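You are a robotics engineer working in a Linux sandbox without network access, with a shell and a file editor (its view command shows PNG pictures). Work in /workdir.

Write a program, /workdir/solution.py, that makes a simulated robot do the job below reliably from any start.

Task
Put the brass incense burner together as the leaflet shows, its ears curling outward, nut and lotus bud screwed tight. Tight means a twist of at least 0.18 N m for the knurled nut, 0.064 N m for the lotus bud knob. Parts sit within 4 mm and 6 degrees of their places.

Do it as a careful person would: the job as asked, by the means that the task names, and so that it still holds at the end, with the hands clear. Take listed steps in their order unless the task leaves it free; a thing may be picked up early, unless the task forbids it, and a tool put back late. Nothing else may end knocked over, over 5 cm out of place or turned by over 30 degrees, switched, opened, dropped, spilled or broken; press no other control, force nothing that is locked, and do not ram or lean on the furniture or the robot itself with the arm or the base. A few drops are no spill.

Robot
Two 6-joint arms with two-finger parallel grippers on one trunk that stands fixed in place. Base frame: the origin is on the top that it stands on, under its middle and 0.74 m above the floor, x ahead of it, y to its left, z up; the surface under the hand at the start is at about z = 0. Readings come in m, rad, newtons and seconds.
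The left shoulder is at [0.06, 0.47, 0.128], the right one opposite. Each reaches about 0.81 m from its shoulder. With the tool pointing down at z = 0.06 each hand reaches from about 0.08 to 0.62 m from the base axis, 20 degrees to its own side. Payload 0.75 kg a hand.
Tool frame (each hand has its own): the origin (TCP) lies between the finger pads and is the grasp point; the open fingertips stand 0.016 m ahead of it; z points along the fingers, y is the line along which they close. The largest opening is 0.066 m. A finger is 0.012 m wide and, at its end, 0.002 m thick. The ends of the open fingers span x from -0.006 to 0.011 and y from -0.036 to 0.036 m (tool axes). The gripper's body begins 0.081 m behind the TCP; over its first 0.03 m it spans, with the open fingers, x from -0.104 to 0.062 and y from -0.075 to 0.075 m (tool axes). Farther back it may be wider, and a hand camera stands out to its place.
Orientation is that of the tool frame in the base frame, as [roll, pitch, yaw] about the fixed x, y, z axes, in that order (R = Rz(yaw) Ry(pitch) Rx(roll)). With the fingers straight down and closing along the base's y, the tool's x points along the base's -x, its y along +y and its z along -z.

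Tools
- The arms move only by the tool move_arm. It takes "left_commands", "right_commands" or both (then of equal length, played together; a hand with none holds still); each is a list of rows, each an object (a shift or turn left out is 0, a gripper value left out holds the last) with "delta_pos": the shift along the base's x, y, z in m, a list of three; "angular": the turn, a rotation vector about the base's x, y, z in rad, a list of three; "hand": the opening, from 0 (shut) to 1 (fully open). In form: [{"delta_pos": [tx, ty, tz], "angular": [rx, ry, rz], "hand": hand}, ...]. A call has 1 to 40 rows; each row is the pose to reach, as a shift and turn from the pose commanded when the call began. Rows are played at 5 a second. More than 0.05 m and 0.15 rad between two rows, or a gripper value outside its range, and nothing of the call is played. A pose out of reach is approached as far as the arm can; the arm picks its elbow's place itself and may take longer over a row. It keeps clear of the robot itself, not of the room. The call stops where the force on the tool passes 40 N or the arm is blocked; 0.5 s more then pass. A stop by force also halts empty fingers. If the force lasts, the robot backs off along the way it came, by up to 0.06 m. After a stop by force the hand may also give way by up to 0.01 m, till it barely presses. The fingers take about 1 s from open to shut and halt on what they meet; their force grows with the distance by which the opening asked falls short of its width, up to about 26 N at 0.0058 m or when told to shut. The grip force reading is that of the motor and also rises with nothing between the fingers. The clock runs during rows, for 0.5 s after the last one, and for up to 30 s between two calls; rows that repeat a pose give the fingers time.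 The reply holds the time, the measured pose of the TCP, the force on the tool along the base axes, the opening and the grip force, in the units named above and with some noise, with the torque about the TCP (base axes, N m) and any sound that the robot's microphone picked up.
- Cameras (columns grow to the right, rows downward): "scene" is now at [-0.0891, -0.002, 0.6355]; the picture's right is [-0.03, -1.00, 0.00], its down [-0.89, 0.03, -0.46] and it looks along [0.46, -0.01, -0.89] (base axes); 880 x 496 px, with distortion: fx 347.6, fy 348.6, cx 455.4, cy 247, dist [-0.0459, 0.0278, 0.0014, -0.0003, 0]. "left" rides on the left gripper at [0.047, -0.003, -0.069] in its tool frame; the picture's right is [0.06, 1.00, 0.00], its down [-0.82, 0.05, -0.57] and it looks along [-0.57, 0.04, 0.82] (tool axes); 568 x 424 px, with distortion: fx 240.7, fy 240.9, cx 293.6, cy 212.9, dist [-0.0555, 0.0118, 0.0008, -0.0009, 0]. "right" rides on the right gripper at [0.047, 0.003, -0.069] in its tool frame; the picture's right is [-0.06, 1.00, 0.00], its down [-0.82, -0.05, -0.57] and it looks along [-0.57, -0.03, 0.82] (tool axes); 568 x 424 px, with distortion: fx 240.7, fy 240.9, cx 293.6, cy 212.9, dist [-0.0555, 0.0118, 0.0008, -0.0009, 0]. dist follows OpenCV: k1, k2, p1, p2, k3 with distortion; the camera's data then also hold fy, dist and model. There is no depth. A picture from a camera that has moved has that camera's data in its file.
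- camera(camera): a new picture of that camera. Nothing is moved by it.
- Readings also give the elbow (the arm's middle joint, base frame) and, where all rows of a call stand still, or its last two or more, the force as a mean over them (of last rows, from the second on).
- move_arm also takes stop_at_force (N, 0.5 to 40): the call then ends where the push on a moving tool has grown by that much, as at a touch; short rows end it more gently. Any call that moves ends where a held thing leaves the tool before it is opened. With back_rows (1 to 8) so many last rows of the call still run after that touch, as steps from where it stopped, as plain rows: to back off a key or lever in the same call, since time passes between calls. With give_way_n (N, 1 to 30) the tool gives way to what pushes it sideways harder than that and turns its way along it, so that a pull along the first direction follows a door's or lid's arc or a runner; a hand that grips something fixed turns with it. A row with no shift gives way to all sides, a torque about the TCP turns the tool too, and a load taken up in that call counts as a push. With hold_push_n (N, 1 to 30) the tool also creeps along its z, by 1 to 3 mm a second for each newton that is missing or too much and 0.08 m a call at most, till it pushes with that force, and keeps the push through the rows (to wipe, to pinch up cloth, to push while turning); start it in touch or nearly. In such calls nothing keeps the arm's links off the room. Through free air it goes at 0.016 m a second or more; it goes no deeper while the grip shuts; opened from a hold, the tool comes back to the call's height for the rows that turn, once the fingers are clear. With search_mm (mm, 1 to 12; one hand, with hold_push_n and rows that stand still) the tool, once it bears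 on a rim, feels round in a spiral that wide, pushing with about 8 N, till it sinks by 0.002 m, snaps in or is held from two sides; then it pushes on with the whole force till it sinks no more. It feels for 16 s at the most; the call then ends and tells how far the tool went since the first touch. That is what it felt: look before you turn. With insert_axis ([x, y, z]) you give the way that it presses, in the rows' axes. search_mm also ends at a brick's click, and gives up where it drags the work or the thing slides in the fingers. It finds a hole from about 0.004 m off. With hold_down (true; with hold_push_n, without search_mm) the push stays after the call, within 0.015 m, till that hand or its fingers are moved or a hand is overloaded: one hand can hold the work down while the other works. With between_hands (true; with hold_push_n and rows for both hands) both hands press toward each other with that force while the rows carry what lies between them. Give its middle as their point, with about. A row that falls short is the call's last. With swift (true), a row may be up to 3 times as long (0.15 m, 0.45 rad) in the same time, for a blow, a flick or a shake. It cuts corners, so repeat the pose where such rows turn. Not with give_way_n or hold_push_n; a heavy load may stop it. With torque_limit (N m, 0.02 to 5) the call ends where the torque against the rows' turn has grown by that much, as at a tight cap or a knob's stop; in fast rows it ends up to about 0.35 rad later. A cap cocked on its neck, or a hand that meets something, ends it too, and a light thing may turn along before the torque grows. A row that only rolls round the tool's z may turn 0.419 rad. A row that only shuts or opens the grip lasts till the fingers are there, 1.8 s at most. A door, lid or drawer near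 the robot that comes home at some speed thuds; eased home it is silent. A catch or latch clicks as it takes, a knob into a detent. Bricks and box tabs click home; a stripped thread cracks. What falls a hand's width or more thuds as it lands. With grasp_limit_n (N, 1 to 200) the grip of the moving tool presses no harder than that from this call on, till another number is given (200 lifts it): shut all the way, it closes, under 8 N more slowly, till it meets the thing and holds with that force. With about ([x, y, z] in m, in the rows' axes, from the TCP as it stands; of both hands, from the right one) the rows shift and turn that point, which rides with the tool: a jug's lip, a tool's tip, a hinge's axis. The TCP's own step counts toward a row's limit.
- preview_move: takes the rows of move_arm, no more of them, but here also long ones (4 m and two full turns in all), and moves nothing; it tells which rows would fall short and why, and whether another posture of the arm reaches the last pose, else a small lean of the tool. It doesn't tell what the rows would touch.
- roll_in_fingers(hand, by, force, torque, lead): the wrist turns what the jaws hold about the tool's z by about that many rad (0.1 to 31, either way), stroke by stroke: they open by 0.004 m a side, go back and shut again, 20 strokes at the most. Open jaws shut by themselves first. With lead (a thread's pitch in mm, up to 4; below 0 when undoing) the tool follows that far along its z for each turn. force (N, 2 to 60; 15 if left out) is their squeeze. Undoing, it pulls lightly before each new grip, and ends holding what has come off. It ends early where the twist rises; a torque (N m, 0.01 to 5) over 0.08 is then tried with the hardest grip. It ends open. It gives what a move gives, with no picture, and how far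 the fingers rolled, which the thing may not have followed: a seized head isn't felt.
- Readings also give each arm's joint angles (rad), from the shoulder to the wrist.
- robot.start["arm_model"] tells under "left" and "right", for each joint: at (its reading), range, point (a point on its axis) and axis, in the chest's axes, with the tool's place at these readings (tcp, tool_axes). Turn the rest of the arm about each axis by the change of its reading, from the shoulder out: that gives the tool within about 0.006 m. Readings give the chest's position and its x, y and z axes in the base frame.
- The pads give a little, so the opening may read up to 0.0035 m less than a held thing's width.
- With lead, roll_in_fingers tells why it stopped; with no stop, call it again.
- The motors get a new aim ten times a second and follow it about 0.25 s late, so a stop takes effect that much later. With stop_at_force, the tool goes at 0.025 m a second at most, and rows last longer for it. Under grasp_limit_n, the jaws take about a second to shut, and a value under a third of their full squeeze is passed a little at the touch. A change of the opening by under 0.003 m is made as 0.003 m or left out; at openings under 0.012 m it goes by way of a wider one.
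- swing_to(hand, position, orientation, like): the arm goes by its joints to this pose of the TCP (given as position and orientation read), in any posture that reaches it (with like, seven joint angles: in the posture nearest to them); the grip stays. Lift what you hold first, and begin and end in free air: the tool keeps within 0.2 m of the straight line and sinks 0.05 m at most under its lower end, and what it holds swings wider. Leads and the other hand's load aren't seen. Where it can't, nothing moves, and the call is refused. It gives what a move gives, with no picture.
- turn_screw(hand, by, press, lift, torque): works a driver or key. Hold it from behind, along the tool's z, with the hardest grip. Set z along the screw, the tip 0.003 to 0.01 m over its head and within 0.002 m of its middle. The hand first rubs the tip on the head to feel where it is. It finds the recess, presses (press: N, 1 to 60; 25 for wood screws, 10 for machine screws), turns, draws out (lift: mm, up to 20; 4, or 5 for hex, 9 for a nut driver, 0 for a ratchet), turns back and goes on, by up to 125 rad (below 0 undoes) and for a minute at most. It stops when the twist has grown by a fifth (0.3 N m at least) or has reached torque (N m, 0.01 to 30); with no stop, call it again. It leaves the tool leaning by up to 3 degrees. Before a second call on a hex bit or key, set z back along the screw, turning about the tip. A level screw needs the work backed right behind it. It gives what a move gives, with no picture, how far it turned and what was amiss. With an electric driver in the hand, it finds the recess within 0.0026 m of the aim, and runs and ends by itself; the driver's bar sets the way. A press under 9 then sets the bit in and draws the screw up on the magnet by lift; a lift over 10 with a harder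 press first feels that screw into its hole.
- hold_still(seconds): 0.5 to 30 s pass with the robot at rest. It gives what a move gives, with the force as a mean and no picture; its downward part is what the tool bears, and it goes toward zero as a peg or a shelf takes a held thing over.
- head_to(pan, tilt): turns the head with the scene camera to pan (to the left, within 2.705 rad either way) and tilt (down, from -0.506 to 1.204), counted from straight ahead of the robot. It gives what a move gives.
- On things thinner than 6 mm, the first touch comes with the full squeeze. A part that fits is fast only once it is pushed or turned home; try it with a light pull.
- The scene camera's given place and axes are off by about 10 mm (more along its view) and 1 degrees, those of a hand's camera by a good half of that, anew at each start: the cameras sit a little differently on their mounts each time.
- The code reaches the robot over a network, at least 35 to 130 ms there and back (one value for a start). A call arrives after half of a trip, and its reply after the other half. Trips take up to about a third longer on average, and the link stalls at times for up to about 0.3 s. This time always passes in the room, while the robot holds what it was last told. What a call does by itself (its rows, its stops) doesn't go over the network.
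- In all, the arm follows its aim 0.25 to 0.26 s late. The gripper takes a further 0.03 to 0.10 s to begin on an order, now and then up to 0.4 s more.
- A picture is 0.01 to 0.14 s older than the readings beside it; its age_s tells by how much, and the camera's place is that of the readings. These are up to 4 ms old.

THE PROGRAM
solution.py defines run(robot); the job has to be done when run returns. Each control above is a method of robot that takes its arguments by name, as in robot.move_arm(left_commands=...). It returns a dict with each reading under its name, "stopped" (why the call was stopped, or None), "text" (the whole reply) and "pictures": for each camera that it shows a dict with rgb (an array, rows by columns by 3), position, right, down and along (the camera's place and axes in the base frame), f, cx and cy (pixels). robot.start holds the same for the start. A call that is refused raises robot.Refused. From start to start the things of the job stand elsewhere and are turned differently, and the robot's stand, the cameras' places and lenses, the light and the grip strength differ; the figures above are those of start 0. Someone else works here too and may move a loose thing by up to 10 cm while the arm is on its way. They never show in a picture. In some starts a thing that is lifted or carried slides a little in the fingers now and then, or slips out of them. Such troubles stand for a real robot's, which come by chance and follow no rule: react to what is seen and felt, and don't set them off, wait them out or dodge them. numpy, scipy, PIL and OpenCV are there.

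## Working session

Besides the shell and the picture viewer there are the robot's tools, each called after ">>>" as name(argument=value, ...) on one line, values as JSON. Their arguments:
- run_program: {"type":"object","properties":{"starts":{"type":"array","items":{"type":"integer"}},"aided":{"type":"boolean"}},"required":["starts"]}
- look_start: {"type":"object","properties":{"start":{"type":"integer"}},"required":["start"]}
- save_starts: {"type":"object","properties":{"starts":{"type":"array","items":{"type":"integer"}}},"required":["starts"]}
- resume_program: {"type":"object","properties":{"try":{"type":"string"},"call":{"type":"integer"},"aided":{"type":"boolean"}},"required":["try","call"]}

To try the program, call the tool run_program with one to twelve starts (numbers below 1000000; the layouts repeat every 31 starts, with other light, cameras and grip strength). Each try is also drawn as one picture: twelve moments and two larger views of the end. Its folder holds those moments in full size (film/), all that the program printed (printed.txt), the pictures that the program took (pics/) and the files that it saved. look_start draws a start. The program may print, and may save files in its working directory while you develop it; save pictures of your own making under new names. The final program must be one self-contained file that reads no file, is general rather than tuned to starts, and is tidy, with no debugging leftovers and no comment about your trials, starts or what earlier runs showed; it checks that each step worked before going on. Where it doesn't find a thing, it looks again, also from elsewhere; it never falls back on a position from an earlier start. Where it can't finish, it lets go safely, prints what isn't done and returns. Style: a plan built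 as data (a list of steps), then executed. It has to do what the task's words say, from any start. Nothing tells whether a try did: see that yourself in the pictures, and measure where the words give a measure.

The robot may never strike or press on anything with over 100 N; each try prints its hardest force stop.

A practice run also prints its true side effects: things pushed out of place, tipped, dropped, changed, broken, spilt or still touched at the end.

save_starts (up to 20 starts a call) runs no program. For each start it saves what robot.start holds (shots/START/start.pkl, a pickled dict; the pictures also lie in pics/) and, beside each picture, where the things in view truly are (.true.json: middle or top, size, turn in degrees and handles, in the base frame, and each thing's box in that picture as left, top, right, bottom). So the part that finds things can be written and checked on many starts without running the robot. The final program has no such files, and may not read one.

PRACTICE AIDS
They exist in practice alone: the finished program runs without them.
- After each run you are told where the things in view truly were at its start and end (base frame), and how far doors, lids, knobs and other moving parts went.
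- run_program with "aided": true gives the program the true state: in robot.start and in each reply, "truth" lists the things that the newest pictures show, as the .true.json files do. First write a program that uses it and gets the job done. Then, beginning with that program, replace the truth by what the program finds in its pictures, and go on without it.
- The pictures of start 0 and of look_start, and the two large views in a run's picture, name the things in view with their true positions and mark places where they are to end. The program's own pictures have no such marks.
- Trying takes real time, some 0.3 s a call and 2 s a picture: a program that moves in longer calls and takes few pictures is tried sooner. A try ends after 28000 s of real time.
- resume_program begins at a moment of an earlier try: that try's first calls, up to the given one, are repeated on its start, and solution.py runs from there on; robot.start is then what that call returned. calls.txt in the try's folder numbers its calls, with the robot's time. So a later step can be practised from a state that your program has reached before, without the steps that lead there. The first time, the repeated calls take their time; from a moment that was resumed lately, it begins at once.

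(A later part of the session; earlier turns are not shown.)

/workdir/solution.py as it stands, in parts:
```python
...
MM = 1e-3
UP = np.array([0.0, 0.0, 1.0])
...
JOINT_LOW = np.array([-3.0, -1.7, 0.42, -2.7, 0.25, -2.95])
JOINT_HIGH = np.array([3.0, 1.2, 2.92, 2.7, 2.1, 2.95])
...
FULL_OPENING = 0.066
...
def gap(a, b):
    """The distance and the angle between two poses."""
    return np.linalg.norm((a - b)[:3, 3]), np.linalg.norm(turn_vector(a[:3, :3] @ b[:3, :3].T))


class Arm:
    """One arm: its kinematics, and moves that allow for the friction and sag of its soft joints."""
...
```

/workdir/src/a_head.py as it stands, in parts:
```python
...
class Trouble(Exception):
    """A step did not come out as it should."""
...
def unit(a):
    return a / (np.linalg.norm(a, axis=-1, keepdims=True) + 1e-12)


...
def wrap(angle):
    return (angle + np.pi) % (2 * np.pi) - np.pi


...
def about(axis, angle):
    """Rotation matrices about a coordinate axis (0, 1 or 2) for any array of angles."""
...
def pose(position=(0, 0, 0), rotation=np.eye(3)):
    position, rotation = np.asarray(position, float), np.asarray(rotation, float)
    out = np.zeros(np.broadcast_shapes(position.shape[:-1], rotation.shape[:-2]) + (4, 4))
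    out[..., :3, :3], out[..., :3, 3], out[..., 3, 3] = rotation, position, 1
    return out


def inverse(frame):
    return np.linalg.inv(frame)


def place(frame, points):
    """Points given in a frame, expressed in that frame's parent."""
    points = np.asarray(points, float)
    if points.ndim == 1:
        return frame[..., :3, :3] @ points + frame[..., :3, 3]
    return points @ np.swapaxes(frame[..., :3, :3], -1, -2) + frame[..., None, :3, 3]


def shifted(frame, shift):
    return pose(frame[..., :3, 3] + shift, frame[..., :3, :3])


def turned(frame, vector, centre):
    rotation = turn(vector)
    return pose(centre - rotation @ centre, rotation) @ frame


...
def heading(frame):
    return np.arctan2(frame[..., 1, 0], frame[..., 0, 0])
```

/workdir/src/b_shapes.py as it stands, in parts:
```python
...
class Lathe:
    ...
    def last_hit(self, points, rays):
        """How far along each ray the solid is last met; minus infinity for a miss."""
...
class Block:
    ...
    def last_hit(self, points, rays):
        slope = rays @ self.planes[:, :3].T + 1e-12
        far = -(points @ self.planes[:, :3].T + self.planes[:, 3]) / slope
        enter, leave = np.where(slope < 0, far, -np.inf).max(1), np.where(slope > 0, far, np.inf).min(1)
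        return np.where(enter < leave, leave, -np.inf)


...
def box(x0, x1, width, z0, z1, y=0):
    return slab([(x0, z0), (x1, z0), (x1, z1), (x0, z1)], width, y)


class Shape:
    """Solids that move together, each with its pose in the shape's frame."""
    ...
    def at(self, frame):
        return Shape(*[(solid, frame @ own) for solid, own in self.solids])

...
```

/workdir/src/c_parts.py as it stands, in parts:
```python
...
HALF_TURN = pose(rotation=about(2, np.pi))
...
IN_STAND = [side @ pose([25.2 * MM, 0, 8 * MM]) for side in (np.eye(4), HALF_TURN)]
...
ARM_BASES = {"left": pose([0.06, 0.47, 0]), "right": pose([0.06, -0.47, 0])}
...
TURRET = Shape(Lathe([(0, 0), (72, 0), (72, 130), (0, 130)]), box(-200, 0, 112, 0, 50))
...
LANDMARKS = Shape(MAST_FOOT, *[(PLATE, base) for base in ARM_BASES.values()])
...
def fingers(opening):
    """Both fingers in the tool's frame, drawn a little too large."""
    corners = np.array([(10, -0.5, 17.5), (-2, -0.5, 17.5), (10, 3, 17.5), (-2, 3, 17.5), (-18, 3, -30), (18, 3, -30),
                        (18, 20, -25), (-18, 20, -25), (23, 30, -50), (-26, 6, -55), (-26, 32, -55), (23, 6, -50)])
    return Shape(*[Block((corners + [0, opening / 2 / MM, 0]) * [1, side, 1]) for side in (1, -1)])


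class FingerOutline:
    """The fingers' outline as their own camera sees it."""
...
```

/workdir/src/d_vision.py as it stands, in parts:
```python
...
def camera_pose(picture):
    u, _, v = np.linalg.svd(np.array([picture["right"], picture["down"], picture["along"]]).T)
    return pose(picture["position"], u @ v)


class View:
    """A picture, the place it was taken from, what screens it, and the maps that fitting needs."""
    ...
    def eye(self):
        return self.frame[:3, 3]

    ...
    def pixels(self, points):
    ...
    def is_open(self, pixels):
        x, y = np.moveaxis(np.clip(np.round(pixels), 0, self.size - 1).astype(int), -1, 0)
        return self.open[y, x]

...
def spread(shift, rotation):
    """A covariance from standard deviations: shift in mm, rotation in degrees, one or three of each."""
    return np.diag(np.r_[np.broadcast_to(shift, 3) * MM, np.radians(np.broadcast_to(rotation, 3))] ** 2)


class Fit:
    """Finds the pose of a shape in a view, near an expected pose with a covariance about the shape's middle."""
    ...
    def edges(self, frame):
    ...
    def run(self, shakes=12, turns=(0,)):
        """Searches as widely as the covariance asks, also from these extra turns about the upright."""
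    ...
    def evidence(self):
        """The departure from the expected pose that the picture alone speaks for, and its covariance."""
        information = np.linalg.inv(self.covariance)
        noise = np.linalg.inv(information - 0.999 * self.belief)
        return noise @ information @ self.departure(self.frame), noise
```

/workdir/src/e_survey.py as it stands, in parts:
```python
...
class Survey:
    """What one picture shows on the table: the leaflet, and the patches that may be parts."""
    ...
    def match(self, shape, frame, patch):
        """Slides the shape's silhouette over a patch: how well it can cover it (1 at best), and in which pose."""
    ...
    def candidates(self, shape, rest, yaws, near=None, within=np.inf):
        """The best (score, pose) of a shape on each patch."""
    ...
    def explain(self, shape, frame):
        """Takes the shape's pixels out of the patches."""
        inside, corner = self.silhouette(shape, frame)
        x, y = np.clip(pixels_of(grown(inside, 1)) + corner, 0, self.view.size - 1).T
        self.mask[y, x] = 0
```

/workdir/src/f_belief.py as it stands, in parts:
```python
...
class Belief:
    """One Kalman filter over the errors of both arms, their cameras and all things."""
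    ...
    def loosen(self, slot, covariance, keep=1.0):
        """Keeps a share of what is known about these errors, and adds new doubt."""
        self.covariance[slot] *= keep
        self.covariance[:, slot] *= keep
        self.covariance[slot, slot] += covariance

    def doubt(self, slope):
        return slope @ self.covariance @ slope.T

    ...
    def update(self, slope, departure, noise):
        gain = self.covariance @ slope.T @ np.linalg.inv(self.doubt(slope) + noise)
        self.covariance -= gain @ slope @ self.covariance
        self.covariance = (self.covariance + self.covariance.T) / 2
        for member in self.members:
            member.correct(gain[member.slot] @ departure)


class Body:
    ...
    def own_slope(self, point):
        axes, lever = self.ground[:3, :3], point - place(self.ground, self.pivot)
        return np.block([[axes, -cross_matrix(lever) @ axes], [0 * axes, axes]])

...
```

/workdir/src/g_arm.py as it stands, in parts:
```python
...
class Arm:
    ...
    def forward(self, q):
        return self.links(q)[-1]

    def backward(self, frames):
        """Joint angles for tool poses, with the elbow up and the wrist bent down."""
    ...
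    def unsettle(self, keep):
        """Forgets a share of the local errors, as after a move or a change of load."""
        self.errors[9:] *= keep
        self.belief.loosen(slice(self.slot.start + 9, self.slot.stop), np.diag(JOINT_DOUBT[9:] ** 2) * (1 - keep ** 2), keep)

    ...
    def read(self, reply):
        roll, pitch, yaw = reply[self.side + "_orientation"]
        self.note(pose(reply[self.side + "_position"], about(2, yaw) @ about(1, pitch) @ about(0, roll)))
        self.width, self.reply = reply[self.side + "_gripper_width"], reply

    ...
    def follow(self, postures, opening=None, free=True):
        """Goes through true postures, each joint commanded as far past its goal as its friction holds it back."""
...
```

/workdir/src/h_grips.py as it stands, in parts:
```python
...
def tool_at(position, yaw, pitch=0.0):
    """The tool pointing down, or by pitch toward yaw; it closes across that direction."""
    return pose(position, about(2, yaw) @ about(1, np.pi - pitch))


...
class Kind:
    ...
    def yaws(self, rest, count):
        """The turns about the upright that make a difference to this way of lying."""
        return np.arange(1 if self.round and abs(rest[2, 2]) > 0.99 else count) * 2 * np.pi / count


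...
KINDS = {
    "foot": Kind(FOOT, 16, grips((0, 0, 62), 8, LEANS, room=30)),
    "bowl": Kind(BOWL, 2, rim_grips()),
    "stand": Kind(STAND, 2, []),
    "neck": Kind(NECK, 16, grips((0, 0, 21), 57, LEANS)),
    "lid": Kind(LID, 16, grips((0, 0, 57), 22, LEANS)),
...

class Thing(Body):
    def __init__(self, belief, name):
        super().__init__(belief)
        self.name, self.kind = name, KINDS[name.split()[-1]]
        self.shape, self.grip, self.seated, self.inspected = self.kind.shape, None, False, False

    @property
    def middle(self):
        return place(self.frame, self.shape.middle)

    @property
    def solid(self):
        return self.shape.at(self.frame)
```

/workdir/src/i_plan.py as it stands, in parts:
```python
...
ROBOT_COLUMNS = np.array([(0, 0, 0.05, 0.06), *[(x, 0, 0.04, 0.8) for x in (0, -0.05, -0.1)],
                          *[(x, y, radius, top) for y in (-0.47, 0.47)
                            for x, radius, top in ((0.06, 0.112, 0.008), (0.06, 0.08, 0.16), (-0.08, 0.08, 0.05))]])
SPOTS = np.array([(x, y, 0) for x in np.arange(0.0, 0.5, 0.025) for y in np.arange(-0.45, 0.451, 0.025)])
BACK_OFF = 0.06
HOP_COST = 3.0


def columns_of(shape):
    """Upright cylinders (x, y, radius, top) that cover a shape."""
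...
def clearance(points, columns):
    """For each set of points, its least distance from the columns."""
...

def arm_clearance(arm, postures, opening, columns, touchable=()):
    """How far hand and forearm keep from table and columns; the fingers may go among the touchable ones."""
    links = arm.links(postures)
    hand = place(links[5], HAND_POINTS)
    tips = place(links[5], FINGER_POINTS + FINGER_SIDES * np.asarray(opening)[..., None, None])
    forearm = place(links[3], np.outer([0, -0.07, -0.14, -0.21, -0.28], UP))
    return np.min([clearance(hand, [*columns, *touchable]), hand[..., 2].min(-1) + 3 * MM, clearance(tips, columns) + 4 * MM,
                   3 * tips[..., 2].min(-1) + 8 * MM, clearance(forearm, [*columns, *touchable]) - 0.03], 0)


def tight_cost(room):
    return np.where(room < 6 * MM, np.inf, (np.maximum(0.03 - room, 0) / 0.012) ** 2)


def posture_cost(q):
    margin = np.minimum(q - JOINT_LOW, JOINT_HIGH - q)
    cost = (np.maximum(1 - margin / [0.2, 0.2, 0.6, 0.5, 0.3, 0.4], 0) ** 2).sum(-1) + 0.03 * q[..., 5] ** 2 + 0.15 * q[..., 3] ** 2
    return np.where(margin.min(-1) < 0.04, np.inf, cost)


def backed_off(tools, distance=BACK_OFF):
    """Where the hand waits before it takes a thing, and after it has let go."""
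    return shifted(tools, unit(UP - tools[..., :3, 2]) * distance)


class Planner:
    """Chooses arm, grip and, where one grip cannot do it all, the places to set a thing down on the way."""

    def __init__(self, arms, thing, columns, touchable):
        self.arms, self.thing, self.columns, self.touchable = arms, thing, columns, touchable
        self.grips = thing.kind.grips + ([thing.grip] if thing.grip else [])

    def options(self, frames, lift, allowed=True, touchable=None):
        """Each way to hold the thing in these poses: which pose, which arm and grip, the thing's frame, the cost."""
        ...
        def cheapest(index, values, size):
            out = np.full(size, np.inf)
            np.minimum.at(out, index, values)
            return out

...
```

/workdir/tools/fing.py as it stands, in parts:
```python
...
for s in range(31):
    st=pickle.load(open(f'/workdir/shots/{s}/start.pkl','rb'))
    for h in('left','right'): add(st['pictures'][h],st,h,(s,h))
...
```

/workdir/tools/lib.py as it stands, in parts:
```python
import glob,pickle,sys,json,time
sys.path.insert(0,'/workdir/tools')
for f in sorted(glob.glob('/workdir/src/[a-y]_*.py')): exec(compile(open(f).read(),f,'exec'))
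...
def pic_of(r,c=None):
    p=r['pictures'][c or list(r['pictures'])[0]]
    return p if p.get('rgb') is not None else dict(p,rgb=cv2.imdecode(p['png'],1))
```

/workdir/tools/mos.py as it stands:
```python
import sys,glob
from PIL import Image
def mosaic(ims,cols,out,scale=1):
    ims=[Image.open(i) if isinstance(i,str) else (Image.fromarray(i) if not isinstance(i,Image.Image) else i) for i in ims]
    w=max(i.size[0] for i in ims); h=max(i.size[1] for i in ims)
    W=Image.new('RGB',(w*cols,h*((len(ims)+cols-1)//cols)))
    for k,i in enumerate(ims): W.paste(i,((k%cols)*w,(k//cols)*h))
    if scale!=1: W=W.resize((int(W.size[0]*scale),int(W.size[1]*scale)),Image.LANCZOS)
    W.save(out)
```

```bash
cd /workdir; python - <<'E'
p='/workdir/src/i_plan.py'; s=open(p).read()
a=s.index("class Planner:")
s=s[:a]+'''def cheapest(index, costs, size):
    """The least cost for each value of the index."""
    out = np.full(size, np.inf)
    np.minimum.at(out, index, costs)
    return out


@dataclass
class Options:
    """Ways to hold a thing: in which of the poses asked, by which arm and grip, spun to which frame, at what cost."""
    state: np.ndarray
    hold: np.ndarray
    frame: np.ndarray
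    cost: np.ndarray


@dataclass
class Move:
    """One carry: who holds the thing how, its frame before and after, and whether that is its goal."""
    arm: Arm
    grip: Grip
    start: np.ndarray
    end: np.ndarray
    final: bool
    cost: float


class Planner:
    """Chooses arm and grip and, where one grip cannot do it all, the places to set a thing down on the way."""

    def __init__(self, arms, thing, columns, burner):
        self.arms, self.thing, self.columns, self.burner = arms, thing, list(columns), list(burner)
        self.grips = thing.kind.grips + ([thing.grip] if thing.grip else [])
        self.holds = [(arm, grip) for arm in arms for grip in self.grips]

    def options(self, frames, lift=0.04, on_burner=False, upright=False):
        held = np.array([grip.frame for grip in self.grips])
        opening, extra = np.array([(grip.opening, grip.cost) for grip in self.grips]).T
        spun = frames[:, None] @ self.thing.kind.spins
        upward = np.einsum("sni,gij->sngj", spun[..., 2, :3], held[:, :3, :3])
        state, spin, grip = np.nonzero((upward[..., 2] < (-0.99 if upright else -0.5)) & (abs(upward[..., 1]) < 0.25))
        tools, found = spun[state, spin] @ held[grip], []
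        obstacles = (self.columns, self.burner) if on_burner else (self.columns + self.burner, [])
        for k, arm in enumerate(self.arms):
            postures = arm.backward(np.array([tools, backed_off(tools, 0.04), shifted(tools, lift * UP)]))
            cost = posture_cost(postures).max(0) + extra[grip]
            ok = np.isfinite(cost)
            cost[ok] += tight_cost(arm_clearance(arm, postures[0, ok], opening[grip[ok]], *obstacles))
            ok = np.isfinite(cost)
            found.append((state[ok], k * len(held) + grip[ok], spun[state[ok], spin[ok]], cost[ok]))
        return Options(*map(np.concatenate, zip(*found)))

    def starts(self):
        """The ways to take the thing from where it is; those near a grip that failed cost more."""
        thing = self.thing
        if thing.grip:
            hold = (self.arms.index(thing.parent) + 1) * len(self.grips) - 1
            return Options(np.zeros(1, int), np.array([hold]), thing.frame[None], np.zeros(1))
        starts = self.options(thing.frame[None], on_burner=thing.on_burner)
        for k, (hold, frame) in enumerate(zip(starts.hold, starts.frame)):
            arm, grip = self.holds[hold]
            starts.cost[k] += 3 * sum(arm is other and gap(frame @ grip.frame, tool)[1] < 0.3 for other, tool in thing.failed)
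        return starts

    def direct_costs(self, goals, lift):
        """For each goal on the burner, the cost of carrying the thing there in one grip."""
        starts, ends = self.starts(), self.options(goals, lift, on_burner=True)
        return cheapest(ends.state, ends.cost + cheapest(starts.hold, starts.cost, len(self.holds))[ends.hold], len(goals))

    def rests(self):
        """Poses on free spots of the table, and what each costs."""
        kind = self.thing.kind
        lies = np.array([pose(rotation=about(2, yaw)) @ rest for rest in kind.rests for yaw in kind.yaws(rest, 8)])
        room = room_at(SPOTS, self.columns + self.burner) - np.linalg.norm(place(lies, kind.shape.corners)[..., :2], axis=2).max()
        cost = tight_cost(room - 6 * MM) + abs(SPOTS[:, 1]) + 10 * np.maximum(0.08 - room, 0)
        spots = np.argsort(cost + 4 * abs(SPOTS[:, 1]))[:min(np.isfinite(cost).sum(), 1500 // len(lies))]
        return (pose(SPOTS[spots])[:, None] @ lies).reshape(-1, 4, 4), np.repeat(cost[spots], len(lies))

    def choose(self, goals, costs, **manner):
        """The first move on the cheapest way to one of the goals."""
        starts, ends = self.starts(), self.options(goals, **manner)
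        hold, frame, cost = ends.hold, ends.frame, ends.cost + costs[ends.state]
        onward = cheapest(hold, cost, len(self.holds))
        if self.thing.kind.rests and not (starts.cost + onward[starts.hold] < 1.5 * HOP_COST).any():
            frames, spot_costs = self.rests()
            rests = self.options(frames)
            retaken = rests.cost + np.array([np.inf if grip is self.thing.grip else 0 for _, grip in self.holds])[rests.hold]
            for _ in range(3):
                further = cheapest(rests.state, retaken + onward[rests.hold], len(frames)) + spot_costs + HOP_COST
                via = rests.cost + further[rests.state]
                onward = np.minimum(onward, cheapest(rests.hold, via, len(self.holds)))
            hold, frame, cost = np.r_[hold, rests.hold], np.r_[frame, rests.frame], np.r_[cost, via]
        total = starts.cost + onward[starts.hold]
        if not np.isfinite(total).any():
            raise Trouble(f"no way to bring the {self.thing.name} to its place")
        first = total.argmin()
        last = np.where(hold == starts.hold[first], cost, np.inf).argmin()
        return Move(*self.holds[starts.hold[first]], starts.frame[first], frame[last], last < len(ends.hold), total[first])


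def route(arm, goal, opening, columns):
    """True postures that take the arm, and what it holds, to a pose past all columns."""
    def raised(frame, height):
        return np.clip(arm.backward(shifted(frame, max(height - frame[2, 3], 0) * UP)), JOINT_LOW + 0.05, JOINT_HIGH - 0.05)

    start, best = arm.frame, (np.inf, None)
    load = place(arm.load.local, arm.load.shape.corners[::3]) if arm.load else np.zeros((1, 3))
    for height in (0, 0.1, 0.13, 0.16, 0.19, 0.22, 0.26, 0.3, 0.34):
        first, last = raised(start, height), raised(goal, height)
        middle = (first + last) / 2
        drawn_in = arm.backward(tool_at(arm.shoulder * [1, 1, 0] + [0.28 * np.cos(middle[0]), 0.28 * np.sin(middle[0]), height],
                                        middle[0] - middle[5]))
        for corners in ([first, last], [first, middle + [0, -0.25, 0.3, 0, -0.05, 0], last], [first, drawn_in, last]):
            corners = [arm.posture, *corners, arm.backward(goal)]
            postures = np.concatenate([np.linspace(a, b, int((abs(b - a) / JOINT_STEP).max()) + 2)[1:]
                                       for a, b in zip(corners, corners[1:]) if abs(b - a).max() > 0.005] or [corners[-1:]])
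            carried = place(arm.forward(postures), load)
            room = np.min([arm_clearance(arm, postures, opening, columns), clearance(carried, columns), carried[..., 2].min(-1)], 0)
            cost = 0.05 * len(postures) + 3 * height + ((np.maximum(0.03 - room, 0) / 0.012) ** 3).sum()
            if cost < best[0] and (postures > JOINT_LOW - 0.12).all() and (postures < JOINT_HIGH + 0.08).all():
                best = cost, postures
    if best[1] is None:
        raise Trouble(f"the {arm.side} arm finds no way there")
    return best[1]
'''
s=s.replace('''def arm_clearance(''','''def room_at(spots, columns):
    return clearance(spots[:, None] - UP, columns)


def arm_clearance(''').replace("HOP_COST = 3.0\n","HOP_COST = 3.0\nJOINT_STEP = np.array([0.06, 0.06, 0.07, 0.1, 0.1, 0.11])\n")
open(p,'w').write(s)
p='/workdir/src/h_grips.py'; s=open(p).read()
s=s[:s.index("class Thing(Body):")]+'''class Thing(Body):
    """A part, or the ears' stand: its parent is what it sits on, or the arm that holds it."""

    def __init__(self, belief, name):
        super().__init__(belief)
        self.name, self.kind = name, KINDS[name.split()[-1]]
        self.shape, self.grip, self.failed = self.kind.shape, None, []
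        self.inspected = True

    @property
    def middle(self):
        return place(self.frame, self.shape.middle)

    @property
    def solid(self):
        return self.shape.at(self.frame)

    @property
    def root(self):
        return self.parent.root if isinstance(self.parent, Thing) else self

    @property
    def on_burner(self):
        return self.parent is not None and self.root.name == "foot" and not self.grip

    @property
    def freedom(self):
        """How it may have moved unseen."""
        if self.grip:
            return spread([2.5, 1, 3], [3, 5, 3])
        if self.parent:
            return spread(1.5, [1.5, 1.5, 3])
        return spread([5, 5, 0.5], [0.3, 0.3, 6])

    def lay(self, frame, shift, rotation):
        self.put(None, frame, spread([shift, shift, 0.3], [0.2, 0.2, rotation]))
'''
open(p,'w').write(s)
E
cat > src/j_world.py <<'E'

# ---------------------------------------------------------------- seeing where things are

LARGE_TO_SMALL = ("foot", "bowl", "stand", "neck", "lid", "cup", "stem", "nut", "bud")
FIT_NOISE = spread(0.25, 0.4)
GOOD_FIT = 0.25


class Lost(Trouble):
    """A thing is not where it was thought to be."""

    def __init__(self, thing):
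        super().__init__(f"the {thing.name} is not where it was")
        self.thing = thing


class World:
    """The arms and the things, and the looking that keeps track of them."""

    def __init__(self, robot):
        self.robot, self.belief = robot, Belief()
        self.arms = [Arm(robot, side, self.belief) for side in ARM_BASES]
        self.things = {name: Thing(self.belief, name) for name in (*LARGE_TO_SMALL, "first ear", "second ear")}
        for name, local in zip(("first ear", "second ear"), IN_STAND):
            self.things[name].put(self.things["stand"], local, spread([0.6, 0.6, 0.3], 1.5))
        self.head = robot.start["head pan, tilt"]
        self.scene_mount, self.leaflet = None, np.zeros((0, 4))

    def known(self):
        return [thing for thing in self.things.values() if thing.root.local is not None]

    def columns(self, things):
        return [column for thing in things for column in columns_of(thing.solid)]

    def obstacles(self, *without):
        """Columns for all that stands on the table: those of everything else, and those of the burner."""
        things = [thing for thing in self.known() if thing not in without and not thing.grip]
        burner = [thing for thing in things if thing.root.name == "foot"]
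        loose = [thing for thing in things if thing not in burner]
        return [*ROBOT_COLUMNS, *self.leaflet, *self.columns(loose)], self.columns(burner)

    def planner(self, thing):
        return Planner(self.arms, thing, *self.obstacles(thing))

    def travel(self, arm, goal, opening=None):
        loose, burner = self.obstacles()
        arm.follow(route(arm, goal, opening or arm.width, loose + burner), opening)

    def park(self, arm):
        spot = np.array([0.28, 0.9 * arm.shoulder[1], 0.24])
        if np.linalg.norm(arm.frame[:3, 3] - spot) > 0.05:
            keep = arm.load and shifted(arm.frame, spot - arm.frame[:3, 3])
            self.travel(arm, keep if keep is not None and np.isfinite(posture_cost(arm.backward(keep))) else tool_at(spot, 0))

    # ------------------------------------------------------------ close looks

    def calibrate(self, arm):
        """Finds how the hand's camera sits, from where it sees its own fingers."""
        view = arm.view("robot")
        fit = Fit(view, FingerOutline(arm.width), arm.frame, spread(6, 0.5)).run()
        if fit.quality > 0.3:
            departure, noise = fit.evidence()
            point = arm.frame[:3, 3]
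            self.belief.update(arm.slope(point) - arm.camera.slope(point), departure, noise + spread(0.4, 0.5))
        return fit.quality > 0.3

    def neighbours(self, thing, riders=False):
        near = [other.solid for other in self.known() if other is not thing and not (riders and other.root is thing)
                and (other.grip or np.linalg.norm((other.middle - thing.middle)[:2]) < 0.11)]
        return sum(near[1:], near[0]) if near else None

    def sight_line(self, arm, thing):
        """How all errors show in the thing's pose as this hand's camera sees it."""
        return thing.slope(thing.middle) - arm.camera.slope(thing.middle)

    def fit(self, arm, view, thing, **search):
        loose = thing.own_slope(thing.middle)
        covariance = 1.5 * self.belief.doubt(self.sight_line(arm, thing)) + loose @ thing.freedom @ loose.T + spread(1, 1)
        return Fit(view, thing.shape, thing.frame, covariance, self.neighbours(thing)).run(**search)

    def learn(self, arm, thing, fit):
        """Takes in a fit; one that surprises means that the thing has moved, or that the fit is wrong."""
        slope = self.sight_line(arm, thing)
        departure, noise = fit.evidence()
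        surprise = self.belief.surprise(slope, departure, noise + FIT_NOISE)
        if surprise > 20:
            if fit.quality < GOOD_FIT + 0.1:
                return False
            self.belief.loosen(thing.slot, thing.freedom * min(surprise / 60, 1))
            if not thing.grip:
                arm.unsettle(0.9)
        self.belief.update(slope, departure, noise + FIT_NOISE)
        return True

    def look(self, arm, *things):
        """Fits these things in a new picture of the hand's camera. Returns those that were seen."""
        view, seen = arm.view(), []
        for thing in things:
            view.frame, view.screen = arm.camera.frame, fingers(arm.width).at(arm.frame)
            fit = self.fit(arm, view, thing)
            if fit.quality > GOOD_FIT and fit.count > 25 and self.learn(arm, thing, fit):
                seen.append(thing)
        return seen

    def shows(self, arm, tool, things):
        """How many edge points of these things the hand's camera would see from a pose."""
        view = View(self.robot.start["pictures"][arm.side], tool @ arm.camera.local)
        screen = fingers(arm.width).at(tool)
        screen = screen + arm.load.shape.at(tool @ arm.load.local) if arm.load else screen
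        points = np.concatenate([thing.solid.edges(view.eye, 5 * MM)[0] for thing in things])
        return (view.is_open(view.pixels(points)) * (screen.last_hit(points, unit(view.eye - points)) < 0)).sum()

    def go_to_see(self, point, arms=None):
        """Brings a hand over a point on the table, and returns its arm."""
        tools = np.array([tool_at(point, yaw, pitch) @ pose([-0.03, 0, -0.085])
                          for yaw in np.arange(12) * np.pi / 6 for pitch in (-0.3, 0, 0.3, 0.6)])
        loose, burner = self.obstacles()
        costs = []
        for arm in arms or self.arms:
            postures = arm.backward(tools)
            room = arm_clearance(arm, postures, FULL_OPENING, loose + burner)
            costs.append(posture_cost(postures) + tight_cost(room - 0.015) + 100 * bool(arm.load))
        if not np.isfinite(costs).any():
            raise Trouble("no hand gets there to look")
        k, best = np.unravel_index(np.argmin(costs), np.shape(costs))
        arm = self.take_turn((arms or self.arms)[k])
        self.travel(arm, tools[best], None if arm.load else FULL_OPENING)
        return arm

    def take_turn(self, arm):
        """Only one arm is over the table at a time."""
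        for other in self.arms:
            if other is not arm:
                self.park(other)
        return arm

    def inspect(self, thing):
        """Tells from close by which way a small part lies, and whether it is that part or its look-alike."""
        arm = self.go_to_see(thing.middle)
        view, middle, fits = arm.view(), thing.middle, []
        covariance = 1.5 * self.belief.doubt(self.sight_line(arm, thing)) + spread([5, 5, 1], [1, 1, 25])
        alike = [self.things[name] for name in ("nut", "bud") if thing.name in ("nut", "bud") and not self.things[name].inspected]
        for other in alike or [thing]:
            for rest in other.kind.rests + other.kind.fallen:
                for yaw in other.kind.yaws(rest, 4):
                    frame = pose(rotation=about(2, yaw + heading(thing.frame @ pose(rotation=about(2, np.pi / 2))))) @ rest
                    frame = shifted(frame, (middle - place(frame, other.shape.middle)) * [1, 1, 0])
                    fit = Fit(view, other.shape, frame, covariance, self.neighbours(thing))
                    fits.append((fit.run(4, np.radians([-30, 0, 30])), other, frame))
        fit, other, frame = max(fits, key=lambda found: found[0].merit)
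        if fit.quality < GOOD_FIT:
            raise Lost(thing)
        if other is not thing:
            thing.lay(other.frame, 5, 30)
        frame = turned(frame, fit.departure(fit.frame)[5] * UP, place(frame, other.shape.middle))
        other.lay(frame, 5, 10)
        other.inspected = True
        fit.expected = frame
        self.learn(arm, other, fit)

    # ------------------------------------------------------------ surveys of the table

    def scene_view(self, pan=0.0):
        """A picture of the head's camera, whose place is corrected by the robot's own base plates."""
        if pan:
            self.robot.head_to(pan=self.head[0] + pan, tilt=min(self.head[1], 1.2))
        picture = self.robot.camera(camera="scene")["pictures"]["scene"]
        if pan:
            self.robot.head_to(pan=self.head[0], tilt=min(self.head[1], 1.2))
        frame = camera_pose(picture)
        if self.scene_mount is None:
            others = sum((TURRET.at(base) for base in ARM_BASES.values()), Shape(box(-60, 0, 60, 61, 62)))
            fit = Fit(View(picture, stuff="robot"), LANDMARKS, np.eye(4), spread([10, 10, 16], 0.9), others).run()
            self.scene_mount = inverse(frame) @ inverse(fit.frame) @ frame
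        return View(picture, frame @ self.scene_mount)

    def viewpoints(self):
        for arm in self.arms:
            self.park(arm)
        for pan in (0, 0.5, -0.5):
            yield self.scene_view(pan)
        for x, y in ((0.3, 0.1), (0.3, -0.1), (0.12, 0.2), (0.12, -0.2), (0.35, 0.3), (0.35, -0.3)):
            yield self.go_to_see(np.array([x, y, 0.17])).view()

    def note_leaflet(self, middle, back, half):
        along = np.outer(np.linspace(-half + 0.02, half - 0.02, 9), [-back[1], back[0]])
        self.leaflet = [(*point, radius, top) for behind, radius, top in ((0.035, 0.04, 0.13), (0.09, 0.065, 0.27))
                        for point in middle + behind * back + along]

    def find(self, things):
        """Looks over the table, from one place after another, until these things are found."""
        missing = list(things)
        for view in self.viewpoints():
            survey = Survey(view)
            if survey.leaflet and not len(self.leaflet):
                self.note_leaflet(*survey.leaflet)
            for thing in self.known():
                if thing.root not in missing and not thing.grip:
                    survey.explain(thing.shape, thing.frame)
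            missing = [thing for thing in missing if not self.pick_out(survey, thing)]
            if not missing:
                return
        raise Trouble(f"the {missing[0].name} is not to be seen")

    def pick_out(self, survey, thing):
        riders = [other for other in self.things.values() if other is not thing and other.root is thing]
        if thing.local is None:
            thing.local, first = np.eye(4), True
        else:
            first = False
        shape = sum((other.shape.at(inverse(thing.frame) @ other.frame) for other in riders), thing.shape)
        kind = KINDS["bowl"] if self.things["bowl"] in riders else thing.kind
        rests = thing.kind.rests[:1] if first or riders else thing.kind.rests + thing.kind.fallen
        found = [match for rest in rests for match in survey.candidates(shape, rest, kind.yaws(rest, 16))]
        score, frame = max(found, key=lambda match: match[0], default=(0, None))
        if score < 0.6:
            thing.local = None if first else thing.local
            return False
        survey.explain(shape, frame)
        if riders and not first and (frame[:3, 0] @ thing.frame[:3, 0]) < 0:
            frame = frame @ HALF_TURN
        thing.lay(frame, 4, 10)
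        thing.inspected = len(thing.kind.rests) == len(rests) == 1 or bool(riders)
        return True
E
cat > /tmp/ts.py <<'E'
import sys; sys.path.insert(0,'/workdir/tools')
from lib import *
class R:
    def __init__(s,st): s.start=st
    def camera(s,camera): return dict(pictures=s.start['pictures'])
for s in range(31):
    st=pickle.load(open(f'/workdir/shots/{s}/start.pkl','rb')); w=World(R(st)); t=time.time()
    w.viewpoints=lambda:[w.scene_view()]
    T=json.load(open(f'/workdir/shots/{s}/pics/000_scene.true.json'))['things']
    P={o['name'].split()[-1].replace('knob','bud'):o for o in T}
    try: w.find([w.things[n] for n in LARGE_TO_SMALL])
    except Trouble as e: print(e)
    out=[]
    for n in LARGE_TO_SMALL:
        if w.things[n].local is None: out.append(n+' MISSING'); continue
        e=np.linalg.norm(w.things[n].middle[:2]-P[n]['centre'][:2])*1e3
        y=np.degrees(wrap(2*(heading(w.things[n].frame)-np.radians(P[n]['yaw'])))/2)
        out.append('%s %.0f'%(n,e)+('/%.0f'%y if n in('bowl','stand') else ''))
    L=np.array(w.leaflet); lf=P.get('leaflet')
    print(s,' '.join(out),'leaf',L[9:,:2].mean(0) if len(L) else None,lf and lf['centre'][:2],'%.1fs'%(time.time()-t))
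E
OMP_NUM_THREADS=1 python /tmp/ts.py
```

```text
0 foot 1 bowl 2/3 stand 4/-11 neck 2 lid 2 cup 2 stem 1 nut 1 bud 7 leaf [ 0.57 -0.17] [0.58, -0.165] 0.9s
1 foot 1 bowl 3/2 stand 1/3 neck 2 lid 1 cup 2 stem 2 nut 1 bud 1 leaf [-0.15  0.19] None 0.9s
2 foot 2 bowl 1/2 stand 4/-9 neck 4 lid 2 cup 2 stem 0 nut 1 bud 7 leaf [-0.23 -0.03] None 0.8s
3 foot 1 bowl 1/12 stand 2/1 neck 2 lid 2 cup 2 stem 1 nut 1 bud 1 leaf [ 0.59 -0.15] [0.592, -0.152] 0.8s
4 foot 1 bowl 3/9 stand 3/-3 neck 2 lid 2 cup 2 stem 3 nut 4 bud 3 leaf [0.55 0.08] [0.552, 0.082] 0.8s
5 foot 1 bowl 1/0 stand 2/7 neck 3 lid 2 cup 5 stem 1 nut 1 bud 9 leaf [ 0.64 -0.03] [0.647, -0.02] 0.9s
6 foot 1 bowl 2/-1 stand 3/-11 neck 2 lid 1 cup 1 stem 2 nut 0 bud 1 leaf [ 0.62 -0.03] [0.623, 0.002] 0.9s
7 foot 3 bowl 2/-1 stand 3/2 neck 2 lid 2 cup 4 stem 2 nut 1 bud 7 leaf [0.61 0.07] [0.611, 0.069] 0.9s
8 foot 2 bowl 0/11 stand 2/7 neck 0 lid 1 cup 4 stem 2 nut 3 bud 0 leaf [ 0.62 -0.22] [0.618, -0.175] 0.8s
9 foot 2 bowl 1/-7 stand 5/-8 neck 3 lid 2 cup 2 stem 1 nut 2 bud 0 leaf [-0.18  0.03] None 0.9s
10 foot 2 bowl 3/11 stand 4/8 neck 2 lid 3 cup 3 stem 2 nut 1 bud 2 leaf [ 0.56 -0.02] [0.564, -0.022] 0.8s
11 foot 3 bowl 1/1 stand 0/-0 neck 1 lid 2 cup 2 stem 0 nut 1 bud 2 leaf [ 0.63 -0.09] [0.638, -0.086] 0.8s
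12 foot 3 bowl 3/-7 stand 6/-7 neck 1 lid 2 cup 1 stem 2 nut 5 bud 1 leaf [-0.24  0.17] None 0.9s
13 foot 1 bowl 1/5 stand 5/-10 neck 1 lid 1 cup 0 stem 1 nut 1 bud 1 leaf [ 0.56 -0.14] [0.567, -0.136] 0.8s
14 foot 1 bowl 1/5 stand 3/-7 neck 2 lid 2 cup 2 stem 1 nut 4 bud 1 leaf [-0.19  0.17] None 0.9s
15 foot 1 bowl 3/7 stand 1/-4 neck 2 lid 1 cup 1 stem 1 nut 1 bud 3 leaf [ 0.62 -0.08] None 0.9s
16 foot 0 bowl 2/12 stand 2/-2 neck 1 lid 3 cup 1 stem 1 nut 2 bud 6 leaf [-0.18  0.05] None 1.0s
17 foot 3 bowl 2/7 stand 2/0 neck 0 lid 1 cup 2 stem 2 nut 3 bud 1 leaf [ 0.62 -0.01] [0.626, -0.008] 0.9s
18 foot 1 bowl 0/-7 stand 1/-6 neck 2 lid 1 cup 2 stem 0 nut 4 bud 3 leaf [ 0.81 -0.31] None 0.8s
19 foot 1 bowl 3/-10 stand 2/-2 neck 3 lid 1 cup 0 stem 2 nut 1 bud 3 leaf [0.64 0.15] [0.652, 0.057] 0.9s
20 foot 1 bowl 2/-3 stand 1/-0 neck 1 lid 1 cup 2 stem 1 nut 2 bud 2 leaf [0.54 0.07] [0.542, 0.066] 0.8s
21 foot 1 bowl 4/-8 stand 3/-1 neck 3 lid 1 cup 1 stem 1 nut 3 bud 1 leaf [-0.19 -0.02] None 0.9s
22 foot 1 bowl 1/2 stand 3/5 neck 2 lid 2 cup 3 stem 2 nut 2 bud 8 leaf [ 0.63 -0.09] [0.636, -0.057] 0.8s
23 foot 2 bowl 1/0 stand 5/-7 neck 2 lid 2 cup 0 stem 1 nut 2 bud 1 leaf [-0.24  0.21] None 0.9s
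24 foot 1 bowl 5/6 stand 2/-6 neck 2 lid 2 cup 2 stem 1 nut 2 bud 7 leaf [0.6  0.02] None 0.8s
25 foot 1 bowl 2/9 stand 6/10 neck 1 lid 0 cup 3 stem 2 nut 1 bud 2 leaf [ 0.58 -0.08] [0.581, -0.08] 0.9s
26 foot 2 bowl 1/-7 stand 4/-6 neck 2 lid 3 cup 1 stem 1 nut 1 bud 2 leaf [-0.17  0.04] None 0.9s
27 foot 1 bowl 2/0 stand 2/7 neck 1 lid 2 cup 2 stem 1 nut 5 bud 1 leaf [0.63 0.03] [0.629, 0.025] 0.8s
28 foot 1 bowl 2/10 stand 2/-7 neck 2 lid 1 cup 1 stem 2 nut 1 bud 1 leaf [0.65 0.01] [0.653, -0.079] 0.9s
29 foot 0 bowl 2/4 stand 2/-2 neck 2 lid 1 cup 1 stem 1 nut 3 bud 7 leaf [ 0.61 -0.03] [0.612, -0.031] 0.8s
30 foot 2 bowl 3/-5 stand 3/7 neck 3 lid 0 cup 2 stem 2 nut 3 bud 2 leaf [-0.15 -0.01] None 0.9s
```

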